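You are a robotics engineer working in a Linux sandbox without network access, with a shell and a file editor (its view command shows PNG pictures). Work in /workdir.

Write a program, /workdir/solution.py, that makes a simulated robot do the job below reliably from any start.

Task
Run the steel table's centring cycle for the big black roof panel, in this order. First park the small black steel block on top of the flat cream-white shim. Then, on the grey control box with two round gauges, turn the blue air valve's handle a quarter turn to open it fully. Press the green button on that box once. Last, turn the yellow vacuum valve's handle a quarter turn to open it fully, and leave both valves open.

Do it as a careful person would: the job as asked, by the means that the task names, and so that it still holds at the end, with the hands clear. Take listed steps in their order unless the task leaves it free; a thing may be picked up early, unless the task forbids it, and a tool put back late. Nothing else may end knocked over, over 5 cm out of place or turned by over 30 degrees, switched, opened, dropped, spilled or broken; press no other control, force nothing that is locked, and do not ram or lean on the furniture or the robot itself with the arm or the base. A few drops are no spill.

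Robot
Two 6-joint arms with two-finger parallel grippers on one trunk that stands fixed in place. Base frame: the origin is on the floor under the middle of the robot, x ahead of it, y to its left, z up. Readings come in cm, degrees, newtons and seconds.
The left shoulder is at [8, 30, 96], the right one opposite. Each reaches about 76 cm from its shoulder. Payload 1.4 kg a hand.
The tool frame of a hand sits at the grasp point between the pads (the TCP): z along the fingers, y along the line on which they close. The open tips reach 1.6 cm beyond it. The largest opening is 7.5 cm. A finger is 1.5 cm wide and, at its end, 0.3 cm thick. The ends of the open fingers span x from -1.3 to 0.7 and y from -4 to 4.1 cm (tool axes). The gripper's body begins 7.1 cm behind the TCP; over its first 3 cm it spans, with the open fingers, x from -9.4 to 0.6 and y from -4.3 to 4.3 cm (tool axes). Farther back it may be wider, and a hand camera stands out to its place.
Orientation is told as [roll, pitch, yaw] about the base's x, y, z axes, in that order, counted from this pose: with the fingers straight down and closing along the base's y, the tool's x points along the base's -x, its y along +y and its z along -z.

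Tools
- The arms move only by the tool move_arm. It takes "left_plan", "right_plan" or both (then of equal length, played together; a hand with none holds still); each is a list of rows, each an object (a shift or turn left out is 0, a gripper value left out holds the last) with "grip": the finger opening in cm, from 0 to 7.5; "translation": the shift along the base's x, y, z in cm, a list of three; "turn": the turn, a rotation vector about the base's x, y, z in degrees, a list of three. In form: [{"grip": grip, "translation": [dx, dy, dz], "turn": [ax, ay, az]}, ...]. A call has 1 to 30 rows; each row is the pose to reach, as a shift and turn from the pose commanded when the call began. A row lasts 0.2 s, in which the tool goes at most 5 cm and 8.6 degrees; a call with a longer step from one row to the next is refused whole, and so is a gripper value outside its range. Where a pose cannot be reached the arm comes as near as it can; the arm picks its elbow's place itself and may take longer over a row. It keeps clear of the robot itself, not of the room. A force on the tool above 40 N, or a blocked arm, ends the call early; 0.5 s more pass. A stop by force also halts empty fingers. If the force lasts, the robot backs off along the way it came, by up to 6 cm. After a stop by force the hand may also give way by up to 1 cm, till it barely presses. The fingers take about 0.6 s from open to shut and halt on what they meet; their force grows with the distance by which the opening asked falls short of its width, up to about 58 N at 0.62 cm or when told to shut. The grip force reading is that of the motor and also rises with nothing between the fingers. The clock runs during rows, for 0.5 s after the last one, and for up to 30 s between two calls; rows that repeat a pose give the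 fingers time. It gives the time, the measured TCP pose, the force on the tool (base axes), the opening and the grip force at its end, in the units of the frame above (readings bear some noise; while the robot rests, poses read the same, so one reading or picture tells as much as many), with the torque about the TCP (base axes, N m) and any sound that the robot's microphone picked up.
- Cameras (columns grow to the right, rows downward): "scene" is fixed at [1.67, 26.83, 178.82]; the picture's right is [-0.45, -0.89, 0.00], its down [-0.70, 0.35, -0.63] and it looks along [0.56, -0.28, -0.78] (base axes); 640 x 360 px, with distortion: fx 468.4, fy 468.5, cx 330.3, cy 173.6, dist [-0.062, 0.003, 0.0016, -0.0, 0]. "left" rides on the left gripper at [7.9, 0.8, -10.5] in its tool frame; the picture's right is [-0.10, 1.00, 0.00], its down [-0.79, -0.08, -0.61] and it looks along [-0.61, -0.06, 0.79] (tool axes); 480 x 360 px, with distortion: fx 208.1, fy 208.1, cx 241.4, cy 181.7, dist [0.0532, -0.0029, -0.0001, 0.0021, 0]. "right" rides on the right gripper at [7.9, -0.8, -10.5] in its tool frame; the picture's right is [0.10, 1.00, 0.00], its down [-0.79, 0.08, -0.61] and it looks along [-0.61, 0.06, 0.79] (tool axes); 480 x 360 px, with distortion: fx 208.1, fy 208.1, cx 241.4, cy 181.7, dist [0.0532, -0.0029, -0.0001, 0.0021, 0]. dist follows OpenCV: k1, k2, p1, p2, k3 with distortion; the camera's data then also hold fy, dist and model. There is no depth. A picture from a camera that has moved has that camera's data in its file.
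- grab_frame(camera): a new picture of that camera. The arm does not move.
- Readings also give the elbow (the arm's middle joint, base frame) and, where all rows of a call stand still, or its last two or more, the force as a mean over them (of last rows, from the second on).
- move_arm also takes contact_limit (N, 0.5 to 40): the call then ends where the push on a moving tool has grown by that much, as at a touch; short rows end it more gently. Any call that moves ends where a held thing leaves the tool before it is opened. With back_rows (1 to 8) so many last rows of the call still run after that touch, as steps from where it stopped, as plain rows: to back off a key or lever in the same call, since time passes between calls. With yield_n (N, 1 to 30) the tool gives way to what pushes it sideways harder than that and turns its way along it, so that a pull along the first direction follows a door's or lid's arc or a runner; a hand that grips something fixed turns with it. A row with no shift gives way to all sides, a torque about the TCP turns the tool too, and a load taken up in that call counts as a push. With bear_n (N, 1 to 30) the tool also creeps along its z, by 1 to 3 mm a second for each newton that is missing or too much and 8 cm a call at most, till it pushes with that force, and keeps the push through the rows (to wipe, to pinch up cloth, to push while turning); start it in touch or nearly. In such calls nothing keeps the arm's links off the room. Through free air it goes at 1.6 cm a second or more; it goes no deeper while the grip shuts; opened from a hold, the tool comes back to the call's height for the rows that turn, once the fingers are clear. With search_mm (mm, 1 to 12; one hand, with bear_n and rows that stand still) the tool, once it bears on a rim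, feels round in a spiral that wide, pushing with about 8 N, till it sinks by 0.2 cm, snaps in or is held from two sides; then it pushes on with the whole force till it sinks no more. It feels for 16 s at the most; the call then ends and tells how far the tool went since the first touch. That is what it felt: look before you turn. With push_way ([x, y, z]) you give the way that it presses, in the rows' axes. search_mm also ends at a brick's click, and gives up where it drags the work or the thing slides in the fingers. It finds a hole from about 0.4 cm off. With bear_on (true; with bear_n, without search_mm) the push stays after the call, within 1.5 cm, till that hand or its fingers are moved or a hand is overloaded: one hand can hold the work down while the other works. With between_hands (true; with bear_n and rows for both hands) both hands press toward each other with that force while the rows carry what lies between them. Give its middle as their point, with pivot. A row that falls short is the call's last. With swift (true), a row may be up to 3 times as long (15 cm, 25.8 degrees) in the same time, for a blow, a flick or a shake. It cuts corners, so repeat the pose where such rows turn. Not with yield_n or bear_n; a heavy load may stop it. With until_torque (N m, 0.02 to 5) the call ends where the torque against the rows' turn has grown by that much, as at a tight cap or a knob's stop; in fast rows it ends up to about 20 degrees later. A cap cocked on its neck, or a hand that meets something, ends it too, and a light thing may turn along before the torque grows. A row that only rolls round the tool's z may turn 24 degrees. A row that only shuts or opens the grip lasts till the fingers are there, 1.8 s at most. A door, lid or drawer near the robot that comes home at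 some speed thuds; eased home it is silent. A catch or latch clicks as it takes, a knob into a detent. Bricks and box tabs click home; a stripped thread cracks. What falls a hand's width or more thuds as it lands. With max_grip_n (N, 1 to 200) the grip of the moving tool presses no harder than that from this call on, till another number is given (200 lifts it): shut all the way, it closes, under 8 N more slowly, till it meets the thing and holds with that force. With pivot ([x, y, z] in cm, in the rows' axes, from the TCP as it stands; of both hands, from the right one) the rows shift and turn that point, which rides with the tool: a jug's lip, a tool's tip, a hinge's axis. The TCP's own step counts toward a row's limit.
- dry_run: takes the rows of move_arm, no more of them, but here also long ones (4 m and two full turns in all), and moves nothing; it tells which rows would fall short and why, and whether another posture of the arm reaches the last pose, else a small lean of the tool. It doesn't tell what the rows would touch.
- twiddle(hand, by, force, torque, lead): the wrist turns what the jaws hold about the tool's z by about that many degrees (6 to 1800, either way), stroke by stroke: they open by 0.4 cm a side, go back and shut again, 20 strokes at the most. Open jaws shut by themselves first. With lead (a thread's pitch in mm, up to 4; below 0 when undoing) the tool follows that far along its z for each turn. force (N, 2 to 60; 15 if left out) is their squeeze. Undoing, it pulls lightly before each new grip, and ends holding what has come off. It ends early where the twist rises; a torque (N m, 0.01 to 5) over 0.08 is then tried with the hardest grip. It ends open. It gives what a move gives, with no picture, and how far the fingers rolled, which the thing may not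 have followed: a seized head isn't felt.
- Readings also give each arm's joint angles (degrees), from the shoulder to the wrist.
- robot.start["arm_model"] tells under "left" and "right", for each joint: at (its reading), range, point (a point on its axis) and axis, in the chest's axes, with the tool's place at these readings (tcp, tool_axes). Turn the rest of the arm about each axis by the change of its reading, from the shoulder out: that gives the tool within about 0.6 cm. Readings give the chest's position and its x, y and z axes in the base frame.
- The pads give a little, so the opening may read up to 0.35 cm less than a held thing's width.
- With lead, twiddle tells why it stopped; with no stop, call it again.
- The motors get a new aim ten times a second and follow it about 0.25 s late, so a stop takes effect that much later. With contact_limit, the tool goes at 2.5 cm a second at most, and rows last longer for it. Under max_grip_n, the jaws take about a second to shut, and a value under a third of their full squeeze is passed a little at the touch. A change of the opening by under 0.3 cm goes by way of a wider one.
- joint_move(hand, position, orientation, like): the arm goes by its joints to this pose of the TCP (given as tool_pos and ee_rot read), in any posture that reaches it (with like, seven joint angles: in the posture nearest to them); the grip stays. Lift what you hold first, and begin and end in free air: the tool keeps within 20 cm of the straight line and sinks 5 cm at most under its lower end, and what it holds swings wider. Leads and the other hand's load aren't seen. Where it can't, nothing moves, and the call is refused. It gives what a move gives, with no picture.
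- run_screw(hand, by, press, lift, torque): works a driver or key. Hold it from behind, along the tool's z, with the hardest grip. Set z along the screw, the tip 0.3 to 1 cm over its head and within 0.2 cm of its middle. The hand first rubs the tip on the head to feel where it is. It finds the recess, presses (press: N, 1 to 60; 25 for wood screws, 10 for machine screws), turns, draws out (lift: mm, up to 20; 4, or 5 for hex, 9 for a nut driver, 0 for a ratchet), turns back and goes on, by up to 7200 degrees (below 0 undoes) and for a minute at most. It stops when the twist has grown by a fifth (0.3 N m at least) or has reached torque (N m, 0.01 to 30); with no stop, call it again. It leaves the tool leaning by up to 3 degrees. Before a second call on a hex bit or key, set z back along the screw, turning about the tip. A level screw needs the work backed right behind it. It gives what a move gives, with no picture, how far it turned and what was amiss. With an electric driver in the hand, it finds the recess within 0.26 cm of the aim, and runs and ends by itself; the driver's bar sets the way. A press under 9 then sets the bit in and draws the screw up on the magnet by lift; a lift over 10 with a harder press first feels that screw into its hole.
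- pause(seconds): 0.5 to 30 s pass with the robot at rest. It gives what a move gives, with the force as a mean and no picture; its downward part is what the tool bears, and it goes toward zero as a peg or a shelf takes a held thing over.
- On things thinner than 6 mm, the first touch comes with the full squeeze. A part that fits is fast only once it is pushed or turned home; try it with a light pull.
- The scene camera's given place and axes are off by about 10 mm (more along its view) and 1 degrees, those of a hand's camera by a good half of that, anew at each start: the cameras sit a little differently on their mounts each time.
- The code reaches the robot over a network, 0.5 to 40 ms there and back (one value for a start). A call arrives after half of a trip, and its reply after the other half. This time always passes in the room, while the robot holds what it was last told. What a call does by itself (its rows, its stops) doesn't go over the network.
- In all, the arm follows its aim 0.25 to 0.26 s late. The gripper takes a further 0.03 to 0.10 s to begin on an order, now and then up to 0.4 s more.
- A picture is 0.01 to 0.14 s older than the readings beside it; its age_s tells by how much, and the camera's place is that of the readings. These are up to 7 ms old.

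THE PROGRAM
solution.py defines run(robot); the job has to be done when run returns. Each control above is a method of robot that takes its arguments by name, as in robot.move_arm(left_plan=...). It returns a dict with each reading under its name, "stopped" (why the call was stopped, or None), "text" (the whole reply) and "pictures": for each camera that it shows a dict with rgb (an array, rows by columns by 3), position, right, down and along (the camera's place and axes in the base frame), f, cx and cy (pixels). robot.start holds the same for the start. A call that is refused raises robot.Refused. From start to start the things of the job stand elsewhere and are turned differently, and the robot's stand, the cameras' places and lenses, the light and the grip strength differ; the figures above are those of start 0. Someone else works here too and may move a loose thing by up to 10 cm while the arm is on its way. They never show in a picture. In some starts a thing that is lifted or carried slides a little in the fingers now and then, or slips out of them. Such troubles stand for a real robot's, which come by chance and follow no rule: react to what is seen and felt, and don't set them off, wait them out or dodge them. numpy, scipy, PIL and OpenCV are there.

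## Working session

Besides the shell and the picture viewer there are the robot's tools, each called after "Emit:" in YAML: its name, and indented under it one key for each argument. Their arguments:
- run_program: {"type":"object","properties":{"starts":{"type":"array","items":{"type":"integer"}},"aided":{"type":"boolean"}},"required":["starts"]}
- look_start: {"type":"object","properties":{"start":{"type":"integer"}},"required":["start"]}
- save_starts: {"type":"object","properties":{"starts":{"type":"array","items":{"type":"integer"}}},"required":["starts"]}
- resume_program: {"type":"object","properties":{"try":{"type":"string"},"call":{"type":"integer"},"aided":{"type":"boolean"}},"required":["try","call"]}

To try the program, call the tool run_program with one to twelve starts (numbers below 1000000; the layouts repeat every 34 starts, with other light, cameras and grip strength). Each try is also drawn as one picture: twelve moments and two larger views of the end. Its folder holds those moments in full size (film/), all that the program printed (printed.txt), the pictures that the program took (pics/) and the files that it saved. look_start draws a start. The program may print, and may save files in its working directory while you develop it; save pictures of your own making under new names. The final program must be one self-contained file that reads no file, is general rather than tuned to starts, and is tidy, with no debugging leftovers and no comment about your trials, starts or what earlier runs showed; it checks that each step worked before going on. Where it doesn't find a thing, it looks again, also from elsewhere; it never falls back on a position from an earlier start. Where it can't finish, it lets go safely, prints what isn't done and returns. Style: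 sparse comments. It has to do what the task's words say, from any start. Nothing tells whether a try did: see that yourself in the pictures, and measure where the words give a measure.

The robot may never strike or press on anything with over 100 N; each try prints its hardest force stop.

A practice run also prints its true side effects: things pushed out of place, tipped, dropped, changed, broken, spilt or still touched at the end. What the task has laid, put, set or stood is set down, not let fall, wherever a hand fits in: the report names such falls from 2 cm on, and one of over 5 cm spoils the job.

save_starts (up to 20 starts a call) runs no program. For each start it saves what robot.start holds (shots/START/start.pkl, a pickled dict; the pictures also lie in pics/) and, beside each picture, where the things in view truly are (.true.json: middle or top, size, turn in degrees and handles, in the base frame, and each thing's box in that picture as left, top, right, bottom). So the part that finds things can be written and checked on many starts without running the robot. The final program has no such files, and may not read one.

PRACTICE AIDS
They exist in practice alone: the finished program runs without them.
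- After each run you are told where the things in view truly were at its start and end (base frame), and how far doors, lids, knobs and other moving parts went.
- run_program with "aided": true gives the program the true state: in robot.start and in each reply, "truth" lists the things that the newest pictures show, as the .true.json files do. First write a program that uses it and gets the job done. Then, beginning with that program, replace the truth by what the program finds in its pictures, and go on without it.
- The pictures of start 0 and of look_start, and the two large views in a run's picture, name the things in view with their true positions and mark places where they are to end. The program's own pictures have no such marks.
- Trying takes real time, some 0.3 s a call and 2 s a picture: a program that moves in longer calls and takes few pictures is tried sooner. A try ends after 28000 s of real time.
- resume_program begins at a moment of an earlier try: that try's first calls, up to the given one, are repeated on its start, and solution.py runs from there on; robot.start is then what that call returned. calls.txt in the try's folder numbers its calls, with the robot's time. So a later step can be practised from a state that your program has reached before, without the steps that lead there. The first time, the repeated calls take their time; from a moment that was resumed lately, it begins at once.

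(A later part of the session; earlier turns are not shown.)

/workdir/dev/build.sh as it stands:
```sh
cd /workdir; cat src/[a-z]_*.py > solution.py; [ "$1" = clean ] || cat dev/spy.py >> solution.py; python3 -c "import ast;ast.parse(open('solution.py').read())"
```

```bash
cd /workdir && ls runs/043_start232 runs/020_start232 | head -30; sed -n 40,75p runs/043_start232/calls.txt | cut -c1-200; grep -n "#5[0-9] \|#6[0-9] " runs/020_start232/trace.txt | cut -c1-230; grep -o "'020_start232': {[^}]*}" solution.py
```

```text
runs/020_start232:
calls.txt
film
film.png
log.pkl
pics
printed.txt
solution.py
trace.txt

runs/043_start232:
calls.txt
film
film.png
pics
printed.txt
solution.py
40 119.2 s move_arm
41 120.2 s move_arm
42 121.7 s move_arm
43 123.2 s move_arm
44 124.4 s move_arm
45 126.1 s move_arm
46 132.4 s move_arm
47 134.3 s move_arm
48 135.5 s move_arm
49 136.6 s move_arm
50 137.9 s move_arm
51 139.2 s move_arm
52 140.5 s move_arm
53 141.6 s move_arm
54 143.0 s move_arm
55 143.9 s move_arm
56 145.8 s move_arm
57 147.6 s move_arm
58 148.6 s move_arm
59 149.9 s move_arm
60 149.9 s grab_frame
61 153.4 s move_arm
62 154.9 s move_arm
63 154.9 s grab_frame
64 158.5 s move_arm
65 158.5 s grab_frame
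66 160.7 s move_arm
67 162.4 s move_arm
68 164.9 s move_arm
69 166.4 s move_arm
70 167.1 s move_arm
71 169.0 s move_arm
72 171.5 s move_arm
73 173.2 s move_arm
74 174.0 s move_arm
75 175.7 s move_arm
88:   #50 r t137 pos[ 60.95 -19.9   96.63] lag[-0.14 -1.62  0.33] rot[-1.9  0.4 -1.9] sl4.2 o0.0 F[-3.0, 3.4, -1.9] 
89:   #51 r t138 pos[ 61.01 -20.21  96.76] lag[ 0.92 -2.1   1.05] rot[-1.8 -2.3 -2.7] sl4.0 o0.0 F[-5.7, 1.9, -2.4] 
90:   #52 r t140 pos[ 61.32 -21.13  96.93] lag[ 1.74 -1.89  1.63] rot[-1.5 -4.8 -2.8] sl3.9 o0.0 F[-3.5, 2.4, -2.1] 
91:   #53 r t141 pos[ 62.04 -22.1   97.36] lag[ 2.06 -1.19  1.84] rot[-0.8 -5.8 -2.1] sl3.8 o0.0 F[-1.7, 2.6, 0.0] 
92:   #54 r t142 pos[ 62.07 -22.11  97.4 ] lag[ 2.93 -1.28  2.14] rot[-0.6 -7.6 -2. ] sl3.3 o0.0 F[-5.5, 3.0, 0.7] 
93:   #55 r t143 pos[ 62.14 -22.11  97.38] lag[ 3.74 -1.39  2.46] rot[-0.4 -9.6 -2.1] sl3.2 o0.0 F[-21.6, 0.1, -4.9] 
94:   #56 r t145 pos[ 61.97 -20.56  97.08] lag[0.03 0.1  0.76] rot[-0.1 -1.  -0.3] sl4.0 o0.0 F[2.7, 0.2, -0.2] 
95:   #57 r t147 pos[ 61.85 -20.57 102.21] lag[0.15 0.11 0.13] rot[-0.2 -0.2 -0.3] sl1.7 o0.0 F[-5.4, -1.1, -2.5] 
97:   #58 r t148 pos[ 61.05 -20.7  103.75] lag[-0.08  0.06  1.25] rot[ 0.  -1.4 -0.4] sl1.1 o0.0 F[-6.6, -2.1, -6.3] 
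98:   #59 r t149 pos[ 52.74 -21.56 104.32] lag[-0.14  0.16  0.76] rot[ 0.4 -0.9  0.6] sl4.1 o0.0 F[3.0, -0.2, -1.3] 
101:   #61 r t153 pos[ 59.53 -11.17 105.52] lag[ 0.22  0.46 -0.52] rot[-0.1 -0.1  0.7] sl2.1 o0.0 F[4.1, 0.4, 2.1] 
102:   #62 r t154 pos[ 59.81 -10.94 101.27] lag[-0.06  0.23  0.48] rot[ 0.2 -0.9  0.6] sl3.9 o0.0 F[6.1, 0.6, 2.0] 
104:   #64 r t158 pos[ 59.66 -10.56  98.41] lag[0.01 0.07 0.63] rot[ 0.1 -1.1 -0.1] sl5.5 o0.0 F[7.4, 2.2, 3.0] 
106:   #66 r t160 pos[ 59.72 -10.68  98.31] lag[ 0.02 -0.08  0.73] rot[ 0.1 -0.9  0. ] sl5.5 o0.0 F[6.3, 2.2, 1.3] 
107:   #67 r t162 pos[ 60.31 -10.44  97.1 ] lag[-0.57 -0.32 -1.33] rot[-1.   2.2  0. ] sl7.0 o0.0 F[3.4, 0.7, 4.0] click
108:   #68 r t164 pos[ 59.6  -10.85 101.55] lag[ 0.13  0.02 -0.18] rot[-0.   0.7 -0.2] sl3.8 o0.0 F[-6.2, -2.4, -2.1] 
'020_start232': {'call': 65, 'side': 'right', 'tcp': [59.66, -10.56, 98.41], 'lag': [0.01, 0.07, 0.63], 'rot': [0.1, -1.1, -0.1], 'place': [67.24047819798983, -19.40359586276714, 88.86531463523495], 'yaw': -45.274828274668735, 'lean': [4.392988328797031, -2.2381739675735832, -4.383353146650185]}
```

View /workdir/runs/043_start232/film.png

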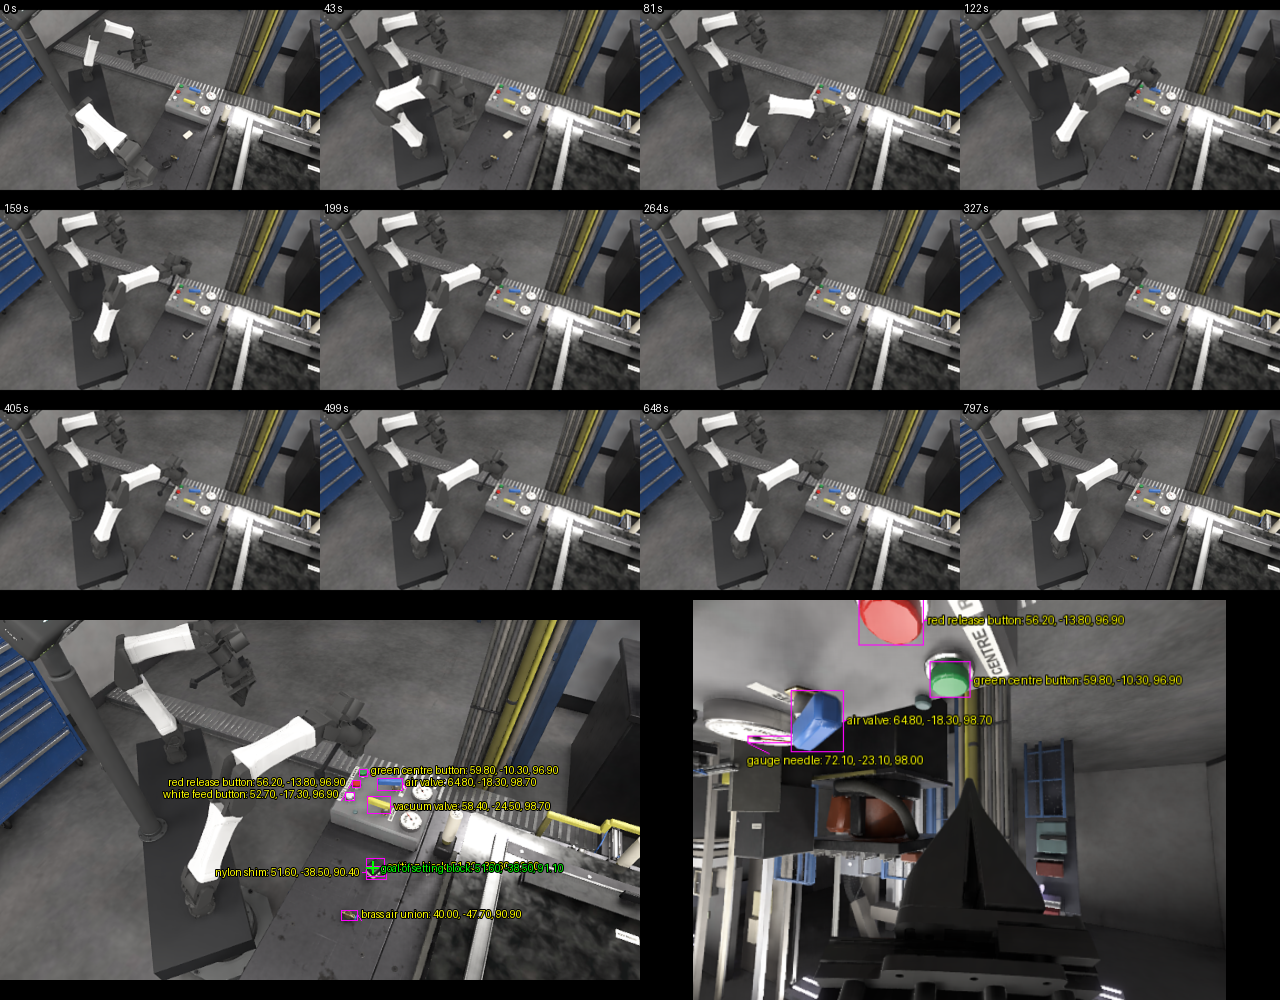

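```bash
cd /workdir && sh dev/build.sh && python3 -c "import ast;ast.parse(open('solution.py').read())" && wc -l solution.py
```

```text
1346 solution.py
```

Emit:
run_program:
  starts: [334,368,337,371,336,310,315,320,325,330,345,350]

```text
start 334: the program ran to its end; ended at 180 s after 89 calls; force stops 0; side effects: none; picture: runs/044_start334/film.png
truly, at the start (base frame, cm): setting block middle [35.2, -50.2, 91.2], turned -176.0 degrees; nylon shim middle [51.5, -38.5, 90.4], turned -160.0 degrees; air valve middle [65.2, -17.8, 98.7], turned to 0.0 degrees (shut 0.0, open 90.0); green centre button middle [59.8, -10.3, 96.9], slid to -0.0 (shut 0.0, open 0.4); vacuum valve middle [58.4, -24.5, 98.7], turned to 0.0 degrees (shut 0.0, open 90.0); brass air union middle [40.0, -47.7, 90.9], turned -45.0 degrees; centring pusher middle [40.6, -72.1, 94.3], slid to 0.0 (shut 0.0, open 4.5)
truly, at the end (base frame, cm): setting block middle [51.5, -38.3, 92.0], turned -160.0 degrees; nylon shim middle [51.6, -38.5, 90.4], turned -160.0 degrees; air valve middle [65.2, -20.4, 98.7], turned to 90.0 degrees (shut 0.0, open 90.0); green centre button middle [59.8, -10.3, 96.9], slid to -0.0 (shut 0.0, open 0.4); vacuum valve middle [58.4, -27.1, 98.7], turned to 90.0 degrees (shut 0.0, open 90.0); brass air union middle [40.0, -47.7, 90.9], turned -45.0 degrees; white feed button middle [52.7, -17.3, 96.9], slid to -0.0 (shut 0.0, open 0.4); red release button middle [56.2, -13.8, 96.9], slid to -0.0 (shut 0.0, open 0.4); gauge needle middle [64.3, -32.7, 98.0], turned to 180.0 degrees (shut 0.0, open 270.0); gauge needle middle [71.3, -24.4, 98.0], turned to 247.5 degrees (shut 0.0, open 270.0)
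truly, parts that move: air valve turns from 0 (shut) to 90 (open) degrees: 0 at the start, 0 to 90 on the way, 90 at the end; green centre button slides from 0 (shut) to 4 (open) mm: -0 at the start, -0 to 4 on the way, -0 at the end; vacuum valve turns from 0 (shut) to 90 (open) degrees: 0 at the start, 0 to 90 on the way, 90 at the end; centring pusher slides from 0 (shut) to 45 (open) mm: 0 at the start, 0 to 0 on the way, 0 at the end; white feed button slides from 0 (shut) to 4 (open) mm: -0 at the start, -0 to -0 on the way, -0 at the end; red release button slides from 0 (shut) to 4 (open) mm: -0 at the start, -0 to -0 on the way, -0 at the end; gauge needle turns from 0 (shut) to 270 (open) degrees: 0 at the start, 0 to 180 on the way, 180 at the end; gauge needle turns from 0 (shut) to 270 (open) degrees: 0 at the start, 0 to 247.5 on the way, 247.5 at the end
Done: the block is on the shim, the green button was pressed and both valves are open.

start 368: the program ran to its end; ended at 182 s after 90 calls; force stops 0; side effects: none; picture: runs/044_start368/film.png
truly, at the start (base frame, cm): setting block middle [35.2, -50.2, 91.2], turned -176.0 degrees; nylon shim middle [51.5, -38.5, 90.4], turned -160.0 degrees; air valve middle [65.2, -17.8, 98.7], turned to 0.0 degrees (shut 0.0, open 90.0); green centre button middle [59.8, -10.3, 96.9], slid to -0.0 (shut 0.0, open 0.4); vacuum valve middle [58.4, -24.5, 98.7], turned to 0.0 degrees (shut 0.0, open 90.0); brass air union middle [40.0, -47.7, 90.9], turned -45.0 degrees; centring pusher middle [40.6, -72.1, 94.3], slid to 0.0 (shut 0.0, open 4.5)
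truly, at the end (base frame, cm): setting block middle [51.5, -38.5, 92.0], turned -160.0 degrees; nylon shim middle [51.6, -38.5, 90.4], turned -160.0 degrees; air valve middle [65.2, -20.4, 98.7], turned to 90.0 degrees (shut 0.0, open 90.0); green centre button middle [59.8, -10.3, 96.9], slid to -0.0 (shut 0.0, open 0.4); vacuum valve middle [58.4, -27.1, 98.7], turned to 90.0 degrees (shut 0.0, open 90.0); brass air union middle [40.0, -47.7, 90.9], turned -45.0 degrees; white feed button middle [52.7, -17.3, 96.9], slid to -0.0 (shut 0.0, open 0.4); red release button middle [56.2, -13.8, 96.9], slid to -0.0 (shut 0.0, open 0.4)
truly, parts that move: air valve turns from 0 (shut) to 90 (open) degrees: 0 at the start, 0 to 90 on the way, 90 at the end; green centre button slides from 0 (shut) to 4 (open) mm: -0 at the start, -0 to 4 on the way, -0 at the end; vacuum valve turns from 0 (shut) to 90 (open) degrees: 0 at the start, 0 to 90 on the way, 90 at the end; centring pusher slides from 0 (shut) to 45 (open) mm: 0 at the start, 0 to 0 on the way, 0 at the end; white feed button slides from 0 (shut) to 4 (open) mm: -0 at the start, -0 to -0 on the way, -0 at the end; red release button slides from 0 (shut) to 4 (open) mm: -0 at the start, -0 to -0 on the way, -0 at the end; gauge needle turns from 0 (shut) to 270 (open) degrees: 0 at the start, 0 to 180 on the way, 180 at the end; gauge needle turns from 0 (shut) to 270 (open) degrees: 0 at the start, 0 to 0 on the way, 0 at the end
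Done: the block is on the shim, the green button was pressed and both valves are open.

start 337: the program ran to its end; ended at 184 s after 87 calls; force stops 0; side effects: none; picture: runs/044_start337/film.png
truly, at the start (base frame, cm): setting block middle [46.2, -39.1, 91.2], turned -133.0 degrees; nylon shim middle [52.9, -42.3, 90.4], turned -49.0 degrees; air valve middle [65.2, -17.8, 98.7], turned to 0.0 degrees (shut 0.0, open 90.0); green centre button middle [59.8, -10.3, 96.9], slid to -0.0 (shut 0.0, open 0.4); vacuum valve middle [58.4, -24.5, 98.7], turned to 0.0 degrees (shut 0.0, open 90.0); centring pusher middle [40.6, -72.1, 94.3], slid to 0.0 (shut 0.0, open 4.5); brass air union middle [57.2, -54.3, 90.9], turned -45.0 degrees
truly, at the end (base frame, cm): setting block middle [52.8, -42.5, 92.0], turned -75.0 degrees; nylon shim middle [53.0, -42.2, 90.4], turned -49.0 degrees; air valve middle [65.2, -20.4, 98.7], turned to 90.0 degrees (shut 0.0, open 90.0); green centre button middle [59.8, -10.3, 96.9], slid to -0.0 (shut 0.0, open 0.4); vacuum valve middle [58.4, -27.1, 98.7], turned to 90.0 degrees (shut 0.0, open 90.0); white feed button middle [52.7, -17.3, 96.9], slid to -0.0 (shut 0.0, open 0.4); red release button middle [56.2, -13.8, 96.9], slid to -0.0 (shut 0.0, open 0.4); brass air union middle [57.2, -54.3, 90.9], turned -45.0 degrees
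truly, parts that move: air valve turns from 0 (shut) to 90 (open) degrees: 0 at the start, 0 to 90 on the way, 90 at the end; green centre button slides from 0 (shut) to 4 (open) mm: -0 at the start, -0 to 4 on the way, -0 at the end; vacuum valve turns from 0 (shut) to 90 (open) degrees: 0 at the start, 0 to 90 on the way, 90 at the end; centring pusher slides from 0 (shut) to 45 (open) mm: 0 at the start, 0 to 0 on the way, 0 at the end; white feed button slides from 0 (shut) to 4 (open) mm: -0 at the start, -0 to -0 on the way, -0 at the end; red release button slides from 0 (shut) to 4 (open) mm: -0 at the start, -0 to -0 on the way, -0 at the end; gauge needle turns from 0 (shut) to 270 (open) degrees: 0 at the start, 0 to 247.5 on the way, 180 at the end; gauge needle turns from 0 (shut) to 270 (open) degrees: 0 at the start, 0 to 0 on the way, 0 at the end
Done: the block is on the shim, the green button was pressed and both valves are open.

start 371: the program ran to its end; ended at 188 s after 94 calls; force stops 0; side effects: none; picture: runs/044_start371/film.png
truly, at the start (base frame, cm): setting block middle [46.2, -39.1, 91.2], turned -133.0 degrees; nylon shim middle [52.9, -42.3, 90.4], turned -49.0 degrees; air valve middle [65.2, -17.8, 98.7], turned to 0.0 degrees (shut 0.0, open 90.0); green centre button middle [59.8, -10.3, 96.9], slid to -0.0 (shut 0.0, open 0.4); vacuum valve middle [58.4, -24.5, 98.7], turned to 0.0 degrees (shut 0.0, open 90.0); centring pusher middle [40.6, -72.1, 94.3], slid to 0.0 (shut 0.0, open 4.5); brass air union middle [57.2, -54.3, 90.9], turned -45.0 degrees
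truly, at the end (base frame, cm): setting block middle [52.4, -42.6, 92.0], turned -73.0 degrees; nylon shim middle [52.9, -42.3, 90.4], turned -49.0 degrees; air valve middle [65.2, -20.4, 98.7], turned to 90.0 degrees (shut 0.0, open 90.0); green centre button middle [59.8, -10.3, 96.9], slid to -0.0 (shut 0.0, open 0.4); vacuum valve middle [58.4, -27.1, 98.7], turned to 90.0 degrees (shut 0.0, open 90.0); white feed button middle [52.7, -17.3, 96.9], slid to -0.0 (shut 0.0, open 0.4); red release button middle [56.2, -13.8, 96.9], slid to -0.0 (shut 0.0, open 0.4); brass air union middle [57.2, -54.3, 90.9], turned -45.0 degrees
truly, parts that move: air valve turns from 0 (shut) to 90 (open) degrees: 0 at the start, 0 to 90 on the way, 90 at the end; green centre button slides from 0 (shut) to 4 (open) mm: -0 at the start, -0 to 4 on the way, -0 at the end; vacuum valve turns from 0 (shut) to 90 (open) degrees: 0 at the start, 0 to 90 on the way, 90 at the end; centring pusher slides from 0 (shut) to 45 (open) mm: 0 at the start, 0 to 0 on the way, 0 at the end; white feed button slides from 0 (shut) to 4 (open) mm: -0 at the start, -0 to -0 on the way, -0 at the end; red release button slides from 0 (shut) to 4 (open) mm: -0 at the start, -0 to -0 on the way, -0 at the end; gauge needle turns from 0 (shut) to 270 (open) degrees: 0 at the start, 0 to 180 on the way, 180 at the end; gauge needle turns from 0 (shut) to 270 (open) degrees: 0 at the start, 0 to 247.5 on the way, 247.5 at the end
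Done: the block is on the shim, the green button was pressed and both valves are open.

start 336: the program ran to its end; ended at 174 s after 91 calls; force stops 0; side effects: none; picture: runs/044_start336/film.png
truly, at the start (base frame, cm): setting block middle [65.6, 0.1, 91.2], turned 176.0 degrees; nylon shim middle [57.5, 0.4, 90.4], turned -97.0 degrees; air valve middle [63.6, 23.5, 98.7], turned to 0.0 degrees (shut 0.0, open 90.0); green centre button middle [54.5, 25.0, 96.9], slid to -0.0 (shut 0.0, open 0.4); vacuum valve middle [63.6, 14.0, 98.7], turned to 0.0 degrees (shut 0.0, open 90.0); red release button middle [54.5, 20.0, 96.9], slid to -0.0 (shut 0.0, open 0.4); white feed button middle [54.5, 15.0, 96.9], slid to -0.0 (shut 0.0, open 0.4); brass air union middle [63.3, -8.0, 90.9], turned 0.0 degrees
truly, at the end (base frame, cm): setting block middle [58.1, 0.7, 92.0], turned -115.0 degrees; nylon shim middle [57.6, 0.5, 90.4], turned -97.0 degrees; air valve middle [65.5, 21.6, 98.7], turned to 90.0 degrees (shut 0.0, open 90.0); green centre button middle [54.5, 25.0, 96.9], slid to -0.0 (shut 0.0, open 0.4); vacuum valve middle [65.5, 12.1, 98.7], turned to 90.0 degrees (shut 0.0, open 90.0); red release button middle [54.5, 20.0, 96.9], slid to -0.0 (shut 0.0, open 0.4); white feed button middle [54.5, 15.0, 96.9], slid to -0.0 (shut 0.0, open 0.4); brass air union middle [63.3, -8.0, 90.9], turned 0.0 degrees; gauge needle middle [72.7, 23.2, 98.0], turned to 247.5 degrees (shut 0.0, open 270.0)
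truly, parts that move: air valve turns from 0 (shut) to 90 (open) degrees: 0 at the start, 0 to 90 on the way, 90 at the end; green centre button slides from 0 (shut) to 4 (open) mm: -0 at the start, -0 to 4 on the way, -0 at the end; vacuum valve turns from 0 (shut) to 90 (open) degrees: 0 at the start, 0 to 90 on the way, 90 at the end; red release button slides from 0 (shut) to 4 (open) mm: -0 at the start, -0 to -0 on the way, -0 at the end; white feed button slides from 0 (shut) to 4 (open) mm: -0 at the start, -0 to -0 on the way, -0 at the end; centring pusher slides from 0 (shut) to 45 (open) mm: 0 at the start, 0 to 0 on the way, 0 at the end; gauge needle turns from 0 (shut) to 270 (open) degrees: 0 at the start, 0 to 247.5 on the way, 247.5 at the end; gauge needle turns from 0 (shut) to 270 (open) degrees: 0 at the start, 0 to 0 on the way, 0 at the end
Done: the block is on the shim, the green button was pressed and both valves are open.

start 310: the program ran to its end; ended at 178 s after 93 calls; force stops 0; side effects: none; picture: runs/044_start310/film.png
truly, at the start (base frame, cm): setting block middle [53.1, -22.6, 91.2], turned -53.0 degrees; nylon shim middle [58.5, -3.1, 90.4], turned -114.0 degrees; air valve middle [58.6, 23.5, 98.7], turned to 0.0 degrees (shut 0.0, open 90.0); green centre button middle [49.5, 25.0, 96.9], slid to -0.0 (shut 0.0, open 0.4); vacuum valve middle [58.6, 14.0, 98.7], turned to 0.0 degrees (shut 0.0, open 90.0); red release button middle [49.5, 20.0, 96.9], slid to -0.0 (shut 0.0, open 0.4); white feed button middle [49.5, 15.0, 96.9], slid to -0.0 (shut 0.0, open 0.4); brass air union middle [62.0, -12.8, 90.9], turned 0.0 degrees; centring pusher middle [79.7, -32.3, 94.3], slid to 0.0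 (shut 0.0, open 4.5)
truly, at the end (base frame, cm): setting block middle [58.2, -2.7, 92.0], turned -83.0 degrees; nylon shim middle [58.6, -3.1, 90.4], turned -114.0 degrees; air valve middle [60.5, 21.6, 98.7], turned to 90.0 degrees (shut 0.0, open 90.0); green centre button middle [49.5, 25.0, 96.9], slid to -0.0 (shut 0.0, open 0.4); vacuum valve middle [60.5, 12.1, 98.7], turned to 90.0 degrees (shut 0.0, open 90.0); red release button middle [49.5, 20.0, 96.9], slid to -0.0 (shut 0.0, open 0.4); white feed button middle [49.5, 15.0, 96.9], slid to -0.0 (shut 0.0, open 0.4); gauge needle middle [67.7, 23.2, 98.0], turned to 247.5 degrees (shut 0.0, open 270.0); brass air union middle [62.0, -12.8, 90.9], turned 0.0 degrees
truly, parts that move: air valve turns from 0 (shut) to 90 (open) degrees: 0 at the start, 0 to 90 on the way, 90 at the end; green centre button slides from 0 (shut) to 4 (open) mm: -0 at the start, -0 to 4 on the way, -0 at the end; vacuum valve turns from 0 (shut) to 90 (open) degrees: 0 at the start, 0 to 90 on the way, 90 at the end; red release button slides from 0 (shut) to 4 (open) mm: -0 at the start, -0 to -0 on the way, -0 at the end; white feed button slides from 0 (shut) to 4 (open) mm: -0 at the start, -0 to -0 on the way, -0 at the end; centring pusher slides from 0 (shut) to 45 (open) mm: 0 at the start, 0 to 0 on the way, 0 at the end; gauge needle turns from 0 (shut) to 270 (open) degrees: 0 at the start, 0 to 247.5 on the way, 247.5 at the end; gauge needle turns from 0 (shut) to 270 (open) degrees: 247.5 at the start, 247.5 to 247.5 on the way, 247.5 at the end
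Done: the block is on the shim, the green button was pressed and both valves are open.

start 315: the program ran to its end; ended at 173 s after 91 calls; force stops 0; side effects: none; picture: runs/044_start315/film.png
truly, at the start (base frame, cm): setting block middle [55.4, -16.0, 91.2], turned 160.0 degrees; nylon shim middle [56.8, -7.5, 90.4], turned -75.0 degrees; air valve middle [58.6, 23.5, 98.7], turned to 0.0 degrees (shut 0.0, open 90.0); green centre button middle [49.5, 25.0, 96.9], slid to -0.0 (shut 0.0, open 0.4); vacuum valve middle [58.6, 14.0, 98.7], turned to 0.0 degrees (shut 0.0, open 90.0); red release button middle [49.5, 20.0, 96.9], slid to -0.0 (shut 0.0, open 0.4); white feed button middle [49.5, 15.0, 96.9], slid to -0.0 (shut 0.0, open 0.4); brass air union middle [62.0, -16.8, 90.9], turned 0.0 degrees; centring pusher middle [79.7, -32.3, 94.3], slid to 0.0 (shut 0.0, open 4.5)
truly, at the end (base frame, cm): setting block middle [57.0, -7.8, 92.0], turned -124.0 degrees; nylon shim middle [56.9, -7.4, 90.4], turned -74.0 degrees; air valve middle [60.5, 21.6, 98.7], turned to 90.0 degrees (shut 0.0, open 90.0); green centre button middle [49.5, 25.0, 96.9], slid to -0.0 (shut 0.0, open 0.4); vacuum valve middle [60.5, 12.1, 98.7], turned to 90.0 degrees (shut 0.0, open 90.0); red release button middle [49.5, 20.0, 96.9], slid to -0.0 (shut 0.0, open 0.4); white feed button middle [49.5, 15.0, 96.9], slid to -0.0 (shut 0.0, open 0.4); brass air union middle [62.0, -16.8, 90.9], turned 0.0 degrees; gauge needle middle [67.7, 23.2, 98.0], turned to 247.5 degrees (shut 0.0, open 270.0)
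truly, parts that move: air valve turns from 0 (shut) to 90 (open) degrees: 0 at the start, 0 to 90 on the way, 90 at the end; green centre button slides from 0 (shut) to 4 (open) mm: -0 at the start, -0 to 4 on the way, -0 at the end; vacuum valve turns from 0 (shut) to 90 (open) degrees: 0 at the start, 0 to 90 on the way, 90 at the end; red release button slides from 0 (shut) to 4 (open) mm: -0 at the start, -0 to -0 on the way, -0 at the end; white feed button slides from 0 (shut) to 4 (open) mm: -0 at the start, -0 to -0 on the way, -0 at the end; centring pusher slides from 0 (shut) to 45 (open) mm: 0 at the start, 0 to 0 on the way, 0 at the end; gauge needle turns from 0 (shut) to 270 (open) degrees: 0 at the start, 0 to 247.5 on the way, 247.5 at the end
Done: the block is on the shim, the green button was pressed and both valves are open.

start 320: the program ran to its end; ended at 188 s after 95 calls; force stops 0; side effects: none; picture: runs/044_start320/film.png
truly, at the start (base frame, cm): setting block middle [59.8, -6.8, 91.2], turned 150.0 degrees; nylon shim middle [52.1, -13.3, 90.4], turned 149.0 degrees; air valve middle [58.6, 23.5, 98.7], turned to 0.0 degrees (shut 0.0, open 90.0); green centre button middle [49.5, 25.0, 96.9], slid to -0.0 (shut 0.0, open 0.4); vacuum valve middle [58.6, 14.0, 98.7], turned to 0.0 degrees (shut 0.0, open 90.0); red release button middle [49.5, 20.0, 96.9], slid to -0.0 (shut 0.0, open 0.4); white feed button middle [49.5, 15.0, 96.9], slid to -0.0 (shut 0.0, open 0.4); brass air union middle [62.0, -12.5, 90.9], turned 0.0 degrees; centring pusher middle [79.7, -32.3, 94.3], slid to 0.0 (shut 0.0, open 4.5)
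truly, at the end (base frame, cm): setting block middle [51.9, -13.7, 92.0], turned 144.0 degrees; nylon shim middle [52.3, -13.2, 90.4], turned 149.0 degrees; air valve middle [60.5, 21.6, 98.7], turned to 90.0 degrees (shut 0.0, open 90.0); green centre button middle [49.5, 25.0, 96.9], slid to -0.0 (shut 0.0, open 0.4); vacuum valve middle [60.5, 12.1, 98.7], turned to 90.0 degrees (shut 0.0, open 90.0); red release button middle [49.5, 20.0, 96.9], slid to -0.0 (shut 0.0, open 0.4); white feed button middle [49.5, 15.0, 96.9], slid to -0.0 (shut 0.0, open 0.4); gauge needle middle [67.7, 23.2, 98.0], turned to 247.5 degrees (shut 0.0, open 270.0); brass air union middle [62.0, -12.5, 90.9], turned 0.0 degrees
truly, parts that move: air valve turns from 0 (shut) to 90 (open) degrees: 0 at the start, 0 to 90 on the way, 90 at the end; green centre button slides from 0 (shut) to 4 (open) mm: -0 at the start, -0 to 4 on the way, -0 at the end; vacuum valve turns from 0 (shut) to 90 (open) degrees: 0 at the start, 0 to 90 on the way, 90 at the end; red release button slides from 0 (shut) to 4 (open) mm: -0 at the start, -0 to -0 on the way, -0 at the end; white feed button slides from 0 (shut) to 4 (open) mm: -0 at the start, -0 to -0 on the way, -0 at the end; centring pusher slides from 0 (shut) to 45 (open) mm: 0 at the start, 0 to 0 on the way, 0 at the end; gauge needle turns from 0 (shut) to 270 (open) degrees: 0 at the start, 0 to 247.5 on the way, 247.5 at the end; gauge needle turns from 0 (shut) to 270 (open) degrees: 0 at the start, 0 to 247.5 on the way, 247.5 at the end
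Done: the block is on the shim, the green button was pressed and both valves are open.

start 325: the program ran to its end; ended at 177 s after 90 calls; force stops 0; side effects: none; picture: runs/044_start325/film.png
truly, at the start (base frame, cm): setting block middle [48.0, -33.5, 91.2], turned -32.0 degrees; nylon shim middle [51.4, -6.5, 90.4], turned 140.0 degrees; air valve middle [58.6, 23.5, 98.7], turned to 0.0 degrees (shut 0.0, open 90.0); green centre button middle [49.5, 25.0, 96.9], slid to -0.0 (shut 0.0, open 0.4); vacuum valve middle [58.6, 14.0, 98.7], turned to 0.0 degrees (shut 0.0, open 90.0); red release button middle [49.5, 20.0, 96.9], slid to -0.0 (shut 0.0, open 0.4); white feed button middle [49.5, 15.0, 96.9], slid to -0.0 (shut 0.0, open 0.4); brass air union middle [62.0, -26.8, 90.9], turned 0.0 degrees; gauge needle middle [67.4, 24.6, 98.0], turned to 0.0 degrees (shut 0.0, open 270.0)
truly, at the end (base frame, cm): setting block middle [51.3, -6.5, 92.0], turned -3.0 degrees; nylon shim middle [51.5, -6.5, 90.4], turned 140.0 degrees; air valve middle [60.5, 21.6, 98.7], turned to 90.0 degrees (shut 0.0, open 90.0); green centre button middle [49.5, 25.0, 96.9], slid to -0.0 (shut 0.0, open 0.4); vacuum valve middle [60.5, 12.1, 98.7], turned to 90.0 degrees (shut 0.0, open 90.0); red release button middle [49.5, 20.0, 96.9], slid to -0.0 (shut 0.0, open 0.4); white feed button middle [49.5, 15.0, 96.9], slid to -0.0 (shut 0.0, open 0.4); brass air union middle [62.0, -26.8, 90.9], turned 0.0 degrees; gauge needle middle [67.7, 23.2, 98.0], turned to 247.5 degrees (shut 0.0, open 270.0)
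truly, parts that move: air valve turns from 0 (shut) to 90 (open) degrees: 0 at the start, 0 to 90 on the way, 90 at the end; green centre button slides from 0 (shut) to 4 (open) mm: -0 at the start, -0 to 4 on the way, -0 at the end; vacuum valve turns from 0 (shut) to 90 (open) degrees: 0 at the start, 0 to 90 on the way, 90 at the end; red release button slides from 0 (shut) to 4 (open) mm: -0 at the start, -0 to -0 on the way, -0 at the end; white feed button slides from 0 (shut) to 4 (open) mm: -0 at the start, -0 to -0 on the way, -0 at the end; gauge needle turns from 0 (shut) to 270 (open) degrees: 0 at the start, 0 to 247.5 on the way, 247.5 at the end; centring pusher slides from 0 (shut) to 45 (open) mm: 0 at the start, 0 to 0 on the way, 0 at the end; gauge needle turns from 0 (shut) to 270 (open) degrees: 0 at the start, 0 to 180 on the way, 180 at the end
Done: the block is on the shim, the green button was pressed and both valves are open.

start 330: the program ran to its end; ended at 179 s after 88 calls; force stops 0; side effects: none; picture: runs/044_start330/film.png
truly, at the start (base frame, cm): setting block middle [50.1, -18.0, 91.2], turned 36.0 degrees; nylon shim middle [59.2, 2.1, 90.4], turned -120.0 degrees; air valve middle [58.6, 23.5, 98.7], turned to 0.0 degrees (shut 0.0, open 90.0); green centre button middle [49.5, 25.0, 96.9], slid to -0.0 (shut 0.0, open 0.4); vacuum valve middle [58.6, 14.0, 98.7], turned to 0.0 degrees (shut 0.0, open 90.0); red release button middle [49.5, 20.0, 96.9], slid to -0.0 (shut 0.0, open 0.4); white feed button middle [49.5, 15.0, 96.9], slid to -0.0 (shut 0.0, open 0.4); brass air union middle [58.1, -8.0, 90.9], turned 0.0 degrees; centring pusher middle [79.7, -32.3, 94.3], slid to 0.0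 (shut 0.0, open 4.5)
truly, at the end (base frame, cm): setting block middle [59.5, 2.6, 92.0], turned 47.0 degrees; nylon shim middle [59.2, 2.2, 90.4], turned -120.0 degrees; air valve middle [60.5, 21.6, 98.7], turned to 90.0 degrees (shut 0.0, open 90.0); green centre button middle [49.5, 25.0, 96.9], slid to -0.0 (shut 0.0, open 0.4); vacuum valve middle [60.5, 12.1, 98.7], turned to 90.0 degrees (shut 0.0, open 90.0); red release button middle [49.5, 20.0, 96.9], slid to -0.0 (shut 0.0, open 0.4); white feed button middle [49.5, 15.0, 96.9], slid to -0.0 (shut 0.0, open 0.4); brass air union middle [58.1, -8.0, 90.9], turned 0.0 degrees; gauge needle middle [67.7, 23.2, 98.0], turned to 247.5 degrees (shut 0.0, open 270.0)
truly, parts that move: air valve turns from 0 (shut) to 90 (open) degrees: 0 at the start, 0 to 90 on the way, 90 at the end; green centre button slides from 0 (shut) to 4 (open) mm: -0 at the start, -0 to 4 on the way, -0 at the end; vacuum valve turns from 0 (shut) to 90 (open) degrees: 0 at the start, 0 to 90 on the way, 90 at the end; red release button slides from 0 (shut) to 4 (open) mm: -0 at the start, -0 to -0 on the way, -0 at the end; white feed button slides from 0 (shut) to 4 (open) mm: -0 at the start, -0 to -0 on the way, -0 at the end; centring pusher slides from 0 (shut) to 45 (open) mm: 0 at the start, 0 to 0 on the way, 0 at the end; gauge needle turns from 0 (shut) to 270 (open) degrees: 0 at the start, 0 to 247.5 on the way, 247.5 at the end; gauge needle turns from 0 (shut) to 270 (open) degrees: 0 at the start, 0 to 247.5 on the way, 247.5 at the end
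Done: the block is on the shim, the green button was pressed and both valves are open.

start 345: the program ran to its end; ended at 177 s after 91 calls; force stops 0; side effects: none; picture: runs/044_start345/film.png
truly, at the start (base frame, cm): setting block middle [54.4, -20.5, 91.2], turned 124.0 degrees; nylon shim middle [64.8, -6.7, 90.4], turned -175.0 degrees; air valve middle [58.6, 23.5, 98.7], turned to 0.0 degrees (shut 0.0, open 90.0); green centre button middle [49.5, 25.0, 96.9], slid to -0.0 (shut 0.0, open 0.4); vacuum valve middle [58.6, 14.0, 98.7], turned to 0.0 degrees (shut 0.0, open 90.0); red release button middle [49.5, 20.0, 96.9], slid to -0.0 (shut 0.0, open 0.4); brass air union middle [62.0, -23.6, 90.9], turned 0.0 degrees; white feed button middle [49.5, 15.0, 96.9], slid to -0.0 (shut 0.0, open 0.4); gauge needle middle [67.4, 24.6, 98.0], turned to 0.0 degrees (shut 0.0, open 270.0); centring pusher middle [79.7, -32.3, 94.3], slid to 0.0 (shut 0.0, open 4.5)
truly, at the end (base frame, cm): setting block middle [65.0, -6.5, 92.0], turned 118.0 degrees; nylon shim middle [64.9, -6.6, 90.4], turned -175.0 degrees; air valve middle [60.5, 21.6, 98.7], turned to 90.0 degrees (shut 0.0, open 90.0); green centre button middle [49.5, 25.0, 96.9], slid to -0.0 (shut 0.0, open 0.4); vacuum valve middle [60.5, 12.1, 98.7], turned to 90.0 degrees (shut 0.0, open 90.0); red release button middle [49.5, 20.0, 96.9], slid to -0.0 (shut 0.0, open 0.4); white feed button middle [49.5, 15.0, 96.9], slid to -0.0 (shut 0.0, open 0.4); brass air union middle [62.0, -23.6, 90.9], turned 0.0 degrees; gauge needle middle [67.7, 23.2, 98.0], turned to 247.5 degrees (shut 0.0, open 270.0)
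truly, parts that move: air valve turns from 0 (shut) to 90 (open) degrees: 0 at the start, 0 to 90 on the way, 90 at the end; green centre button slides from 0 (shut) to 4 (open) mm: -0 at the start, -0 to 4 on the way, -0 at the end; vacuum valve turns from 0 (shut) to 90 (open) degrees: 0 at the start, 0 to 90 on the way, 90 at the end; red release button slides from 0 (shut) to 4 (open) mm: -0 at the start, -0 to -0 on the way, -0 at the end; white feed button slides from 0 (shut) to 4 (open) mm: -0 at the start, -0 to -0 on the way, -0 at the end; gauge needle turns from 0 (shut) to 270 (open) degrees: 0 at the start, 0 to 247.5 on the way, 247.5 at the end; centring pusher slides from 0 (shut) to 45 (open) mm: 0 at the start, 0 to 0 on the way, 0 at the end; gauge needle turns from 0 (shut) to 270 (open) degrees: 0 at the start, 0 to 180 on the way, 180 at the end
Done: the block is on the shim, the green button was pressed and both valves are open.

start 350: the program ran to its end; ended at 187 s after 97 calls; force stops 0; side effects: none; picture: runs/044_start350/film.png
truly, at the start (base frame, cm): setting block middle [61.6, -16.0, 91.2], turned -161.0 degrees; nylon shim middle [62.5, 8.7, 90.4], turned 72.0 degrees; air valve middle [63.6, 28.5, 98.7], turned to 0.0 degrees (shut 0.0, open 90.0); green centre button middle [54.5, 30.0, 96.9], slid to -0.0 (shut 0.0, open 0.4); vacuum valve middle [63.6, 19.0, 98.7], turned to 0.0 degrees (shut 0.0, open 90.0); red release button middle [54.5, 25.0, 96.9], slid to -0.0 (shut 0.0, open 0.4); white feed button middle [54.5, 20.0, 96.9], slid to -0.0 (shut 0.0, open 0.4); brass air union middle [67.0, -11.0, 90.9], turned 0.0 degrees
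truly, at the end (base frame, cm): setting block middle [62.9, 9.2, 92.0], turned -138.0 degrees; nylon shim middle [63.0, 9.0, 90.4], turned 72.0 degrees; air valve middle [65.5, 26.6, 98.7], turned to 90.0 degrees (shut 0.0, open 90.0); green centre button middle [54.5, 30.0, 96.9], slid to -0.0 (shut 0.0, open 0.4); vacuum valve middle [65.5, 17.1, 98.7], turned to 90.0 degrees (shut 0.0, open 90.0); red release button middle [54.5, 25.0, 96.9], slid to -0.0 (shut 0.0, open 0.4); white feed button middle [54.5, 20.0, 96.9], slid to -0.0 (shut 0.0, open 0.4); gauge needle middle [72.7, 28.2, 98.0], turned to 247.5 degrees (shut 0.0, open 270.0); brass air union middle [67.0, -11.0, 90.9], turned 0.0 degrees
truly, parts that move: air valve turns from 0 (shut) to 90 (open) degrees: 0 at the start, 0 to 90 on the way, 90 at the end; green centre button slides from 0 (shut) to 4 (open) mm: -0 at the start, -0 to 4 on the way, -0 at the end; vacuum valve turns from 0 (shut) to 90 (open) degrees: 0 at the start, 0 to 90 on the way, 90 at the end; red release button slides from 0 (shut) to 4 (open) mm: -0 at the start, -0 to -0 on the way, -0 at the end; white feed button slides from 0 (shut) to 4 (open) mm: -0 at the start, -0 to -0 on the way, -0 at the end; centring pusher slides from 0 (shut) to 45 (open) mm: 0 at the start, 0 to 0 on the way, 0 at the end; gauge needle turns from 0 (shut) to 270 (open) degrees: 0 at the start, 0 to 247.5 on the way, 247.5 at the end; gauge needle turns from 0 (shut) to 270 (open) degrees: 0 at the start, 0 to 247.5 on the way, 247.5 at the end
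Done: the block is on the shim, the green button was pressed and both valves are open.
```

```bash
cd /workdir && python3 dev/sum.py 044 | cut -c1-220; for d in runs/044_*; do echo $d; grep -B1 -A1 click $d/trace.txt | grep '#' | cut -c1-150; done; cat dev/spy.py | head -70
```

```text
044_310 r90/44 inspT(0.3,0.5) B[.72 .71 .62 .72] S[.74 .39] push[T, T] F17 ang click#63
044_315 r0/40 inspT(-0.3,-0.1) B[.77 .77 .67 .75] S[.69 .52] push[T, T] F17 ang click#62
044_320 r90/44 inspT(0.1,0.5) B[.74 .70 .70 .85] S[.71 .38] push[T, T] F20 ang click#65
044_325 r0/30 r0/30 inspT(0.1,-0.0) B[.71 .70 .69 .73] S[.76 .51] push[T, T] F18 ang click#61
044_330 r0/47 r0/47 inspT(0.6,0.0) B[.76 .71 .67 .75] S[.70 .52] push[T, T] F14 ang click#59
044_334 r0/30 r0/30 inspT(-0.0,-0.0) B[.70 .67 .59 .62 .62] S[.55 .21] push[T, T] F16 ang click#58
044_336 r0/50 inspT(0.5,-0.5) B[.68 .61 .52 .78] S[.76 .55] push[T, T] F23 ang click#62
044_337 r90/30 r90/30 inspT(-0.1,0.2) B[.67 .66 .56 .60] S[.74 .43] push[T, T] F15 ang click#58
044_345 r90/47 r90/47 inspT(0.2,0.2) B[.74 .72 .58 .63] S[.73 .60] push[T, T] F17 ang click#62
044_350 r0/50 inspT(0.1,0.2) B[.68 .60 .68 .74] S[.67 .52] push[T, T] F17 ang click#66
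044_368 r0/30 inspT(0.0,0.0) B[.64 .60 .61 .69 .60] S[.74 .18] push[T, T] F15 ang click#60
044_371 r90/30 inspT(-0.0,0.0) B[.72 .67 .63 .62 .70] S[.73 .30] push[T, T] F15 ang click#62
runs/044_start310
   #63 l t136 pos[49.57 25.04 98.55] lag[-0.87  0.15 -2.56] rot[0.4 4.2 0.1] sl10.2 o0.0 F[1.4, -0.1, 10.0] click
   #64 l t137 pos[ 49.68  25.05 103.01] lag[ 0.1  -0.11 -0.25] rot[ 0.   0.2 -0.3] sl6.9 o0.0 F[2.5, 0.2, 1.2] 
runs/044_start315
   #62 l t132 pos[49.47 25.06 98.29] lag[-0.83  0.12 -2.47] rot[ 0.4  4.4 -0.1] sl10.2 o0.0 F[-5.6, 0.1, 5.5] click
   #63 l t133 pos[ 49.74  25.11 102.72] lag[ 0.02 -0.07 -0.13] rot[0.2 0.2 0.1] sl6.7 o0.0 F[4.6, -0.9, 2.0] 
runs/044_start320
   #65 l t146 pos[49.52 25.12 97.93] lag[-0.91  0.27 -2.61] rot[ 0.6  4.6 -0. ] sl9.3 o0.01 F[-7.0, 1.1, 4.8] click
   #66 l t147 pos[ 49.77  25.16 102.18] lag[ 0.06  0.03 -0.09] rot[0.1 0.2 0.1] sl6.0 o0.01 F[-3.2, 0.1, -1.6] 
runs/044_start325
   #61 l t136 pos[49.53 25.26 98.29] lag[-0.96  0.18 -2.49] rot[ 0.1  4.4 -0.1] sl10.1 o0.01 F[-2.1, 0.2, 7.1] click
   #62 l t138 pos[ 49.52  25.03 102.63] lag[ 0.22  0.11 -0.06] rot[0.  0.2 0.3] sl6.7 o0.01 F[-9.8, 1.1, -5.3] 
runs/044_start330
   #59 l t138 pos[49.51 25.14 98.59] lag[-1.01  0.25 -2.44] rot[ 0.6  4.5 -0.2] sl10.2 o0.0 F[-2.1, 0.0, 6.8] click
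   #60 l t140 pos[ 49.63  25.08 102.96] lag[ 0.05 -0.06 -0.05] rot[-0.1  0.2 -0. ] sl7.0 o0.0 F[-3.7, 1.0, -2.0] 
runs/044_start334
   #58 r t135 pos[ 60.26 -10.73  97.39] lag[-0.85 -0.32 -2.69] rot[-1.6  4.2 -0.1] sl3.4 o0.0 F[6.0, 1.8, 7.2] click
   #59 r t137 pos[ 60.2  -10.75 100.88] lag[ 0.15 -0.03  0.55] rot[ 0.1 -0.5 -0.5] sl1.7 o0.0 F[1.5, 0.3, -1.1] 
runs/044_start336
   #62 l t131 pos[54.39 25.05 98.52] lag[-0.91  0.19 -2.49] rot[ 0.5  4.2 -0.1] sl6.2 o0.0 F[-1.0, -0.6, 6.5] click
   #63 l t133 pos[ 54.64  24.9  102.95] lag[ 0.05  0.11 -0.15] rot[0.3 0.2 0.3] sl3.1 o0.0 F[-5.5, 0.9, -2.7] 
runs/044_start337
   #57 r t134 pos[ 59.76 -10.04 100.29] lag[0.03 0.21 0.76] rot[ 0.3 -1.1  0.2] sl3.3 o0.0 F[5.3, 0.8, 1.8] 
   #58 r t137 pos[ 59.49 -10.05  99.03] lag[-0.81 -0.19 -2.55] rot[-1.2  4.   0.3] sl4.4 o0.0 F[4.0, 0.7, 7.5] click
   #59 r t139 pos[ 59.71  -9.99 103.53] lag[ 0.1  -0.04 -0.31] rot[-0.2  0.3  0.1] sl1.7 o0.0 F[-7.2, -3.1, -1.6] 
runs/044_start345
   #62 l t135 pos[49.47 25.08 98.21] lag[-0.93  0.17 -2.52] rot[ 0.4  4.3 -0.1] sl9.9 o0.0 F[0.8, -0.6, 9.2] click
   #63 l t137 pos[ 49.7   25.09 102.44] lag[0.07 0.01 0.02] rot[0.3 0.1 0.2] sl6.4 o0.0 F[-5.4, 1.2, -4.0] 
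runs/044_start350
   #66 l t146 pos[54.49 30.31 99.05] lag[-0.92  0.1  -2.43] rot[0.1 4.5 0. ] sl7.0 o0.01 F[-4.0, -0.2, 3.5] click
   #67 l t148 pos[ 54.67  30.24 103.68] lag[ 0.06 -0.   -0.29] rot[0.  0.4 0.1] sl3.9 o0.01 F[-1.5, 0.4, -0.4] 
runs/044_start368
   #60 r t139 pos[ 60.1  -10.71  97.37] lag[-0.92 -0.18 -2.58] rot[-1.7  4.1  0.2] sl3.6 o0.01 F[0.0, -1.2, 4.3] click
   #61 r t141 pos[ 60.17 -10.7  101.27] lag[0.   0.02 0.26] rot[-0.  -0.2 -0. ] sl1.8 o0.01 F[3.8, 1.5, 1.7] 
runs/044_start371
   #62 r t140 pos[ 59.3  -10.2   99.01] lag[-0.85 -0.2  -2.49] rot[-1.2  3.9  0.3] sl4.5 o0.03 F[0.6, 0.5, 5.7] click
   #63 r t142 pos[ 59.58 -10.1  103.69] lag[ 0.05  0.09 -0.42] rot[-0.2  0.3  0.2] sl1.9 o0.03 F[-12.7, -5.5, -6.1] 


import pickle as _pickle, time as _time, traceback as _tb
_LOG=[];_TXT=[];_SEEN=[];_TRUTH={}
def _say(*a): _TXT.append(' '.join(str(x) for x in a))
class _Spy:
    def __init__(s, robot):
        s._r = robot; s.start = robot.start; s.Refused = robot.Refused; _LOG.append(('start', {}, robot.start))
    def __getattr__(s, name):
        def call(**kw):
            r = getattr(s._r, name)(**kw)
            _LOG.append((name, kw, dict(r)))
            for t in r.get('truth',[]):
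                k=t['name']+str(t.get('pivot','')) if 'needle' in t['name'] else t['name']
                val=t['now'] if 'now' in t else (t['centre'],t['yaw'],t.get('tilt'))
                if _TRUTH.get(k)!=val: _say('      TRUTH',k,val);_TRUTH[k]=val
            return r
        return call
def _wrap(cls,name,show):
    f=getattr(cls,name)
    def g(self,*a,**k):
        if cls is Job and name not in('check_hold','plan','sight_block'): _say('>',name,*[getattr(x,'side',None) or getattr(x,'name','') for x in a])
        try: r=f(self,*a,**k)
        except Trouble as e: _say('! ',name,e);raise
        if show: _say(show(self,r,*a))
        return r
    setattr(cls,name,g)
_wrap(Arm,'move',lambda s,r,*a:f"   #{len(_LOG)-1} {s.side[0]} t{s.reply['clock']:.0f} pos{s.tcp} lag{s.aim-s.tcp} rot{turn_vector(s.aim_axes@s.axes.T).round(1)} sl{s.posture(s.aim,s.aim_axes).slack:.1f} o{s.opening} F{s.reply[s.side+'_force']} {s.reply.get('heard') or ''}")
for _n in 'survey pick carry set_down recover push_handle press_button'.split(): _wrap(Job,_n,lambda s,r,*a,_n=_n:f'< {_n} {r}')
_wrap(Job,'plan',lambda s,r:f'< plan {r[0].side} {r[1:]} clutter {[o.place for o in s.clutter]}')
_wrap(Job,'check_hold',lambda s,r,*a:f'< hold {a[1].foot} -> {r.foot}')
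_wrap(Job,'sight_block',lambda s,r,*a:f"< {'inspect' if s.miss_on_shim()<3 else 'sight'} {r} miss {s.miss_on_shim():.2f} {s.poses['shim'].inner(s.poses['block'].place)}")
def _see(name):
    f=globals()[name]
    def g(view,*a,**k):
        r=f(view,*a,**k)
        v=copy.copy(view);v.channels=v.tints=v.grey=None;v.hidden=view.hidden.copy()
        _SEEN.append((name,len(_LOG)-1,dict(v.__dict__),[tuple(x) if isinstance(x,Pose) else getattr(x,'name',x) for x in a],k,(tuple(r.pose),r.lean,r.angles,r.support)))
        _say('     see',len(_SEEN)-1,getattr(a[0],'name','box'),r.pose.place,f'{r.pose.yaw:.1f}','lean',r.lean,r.angles,np.round(r.support,2))
        return r
    globals()[name]=g
_see('sight_near');_see('sight_again');_see('fit_box')
_run = run
def run(robot):
    np.set_printoptions(precision=2, suppress=True, linewidth=250, legacy='1.25')
    try:
        _run(_Spy(robot))
    except Exception:
        print(_tb.format_exc()[-900:])
    finally:
        _pickle.dump((_LOG,_SEEN), open('log.pkl', 'wb'));open('trace.txt','w').write('\n'.join(_TXT)+'\n')
```

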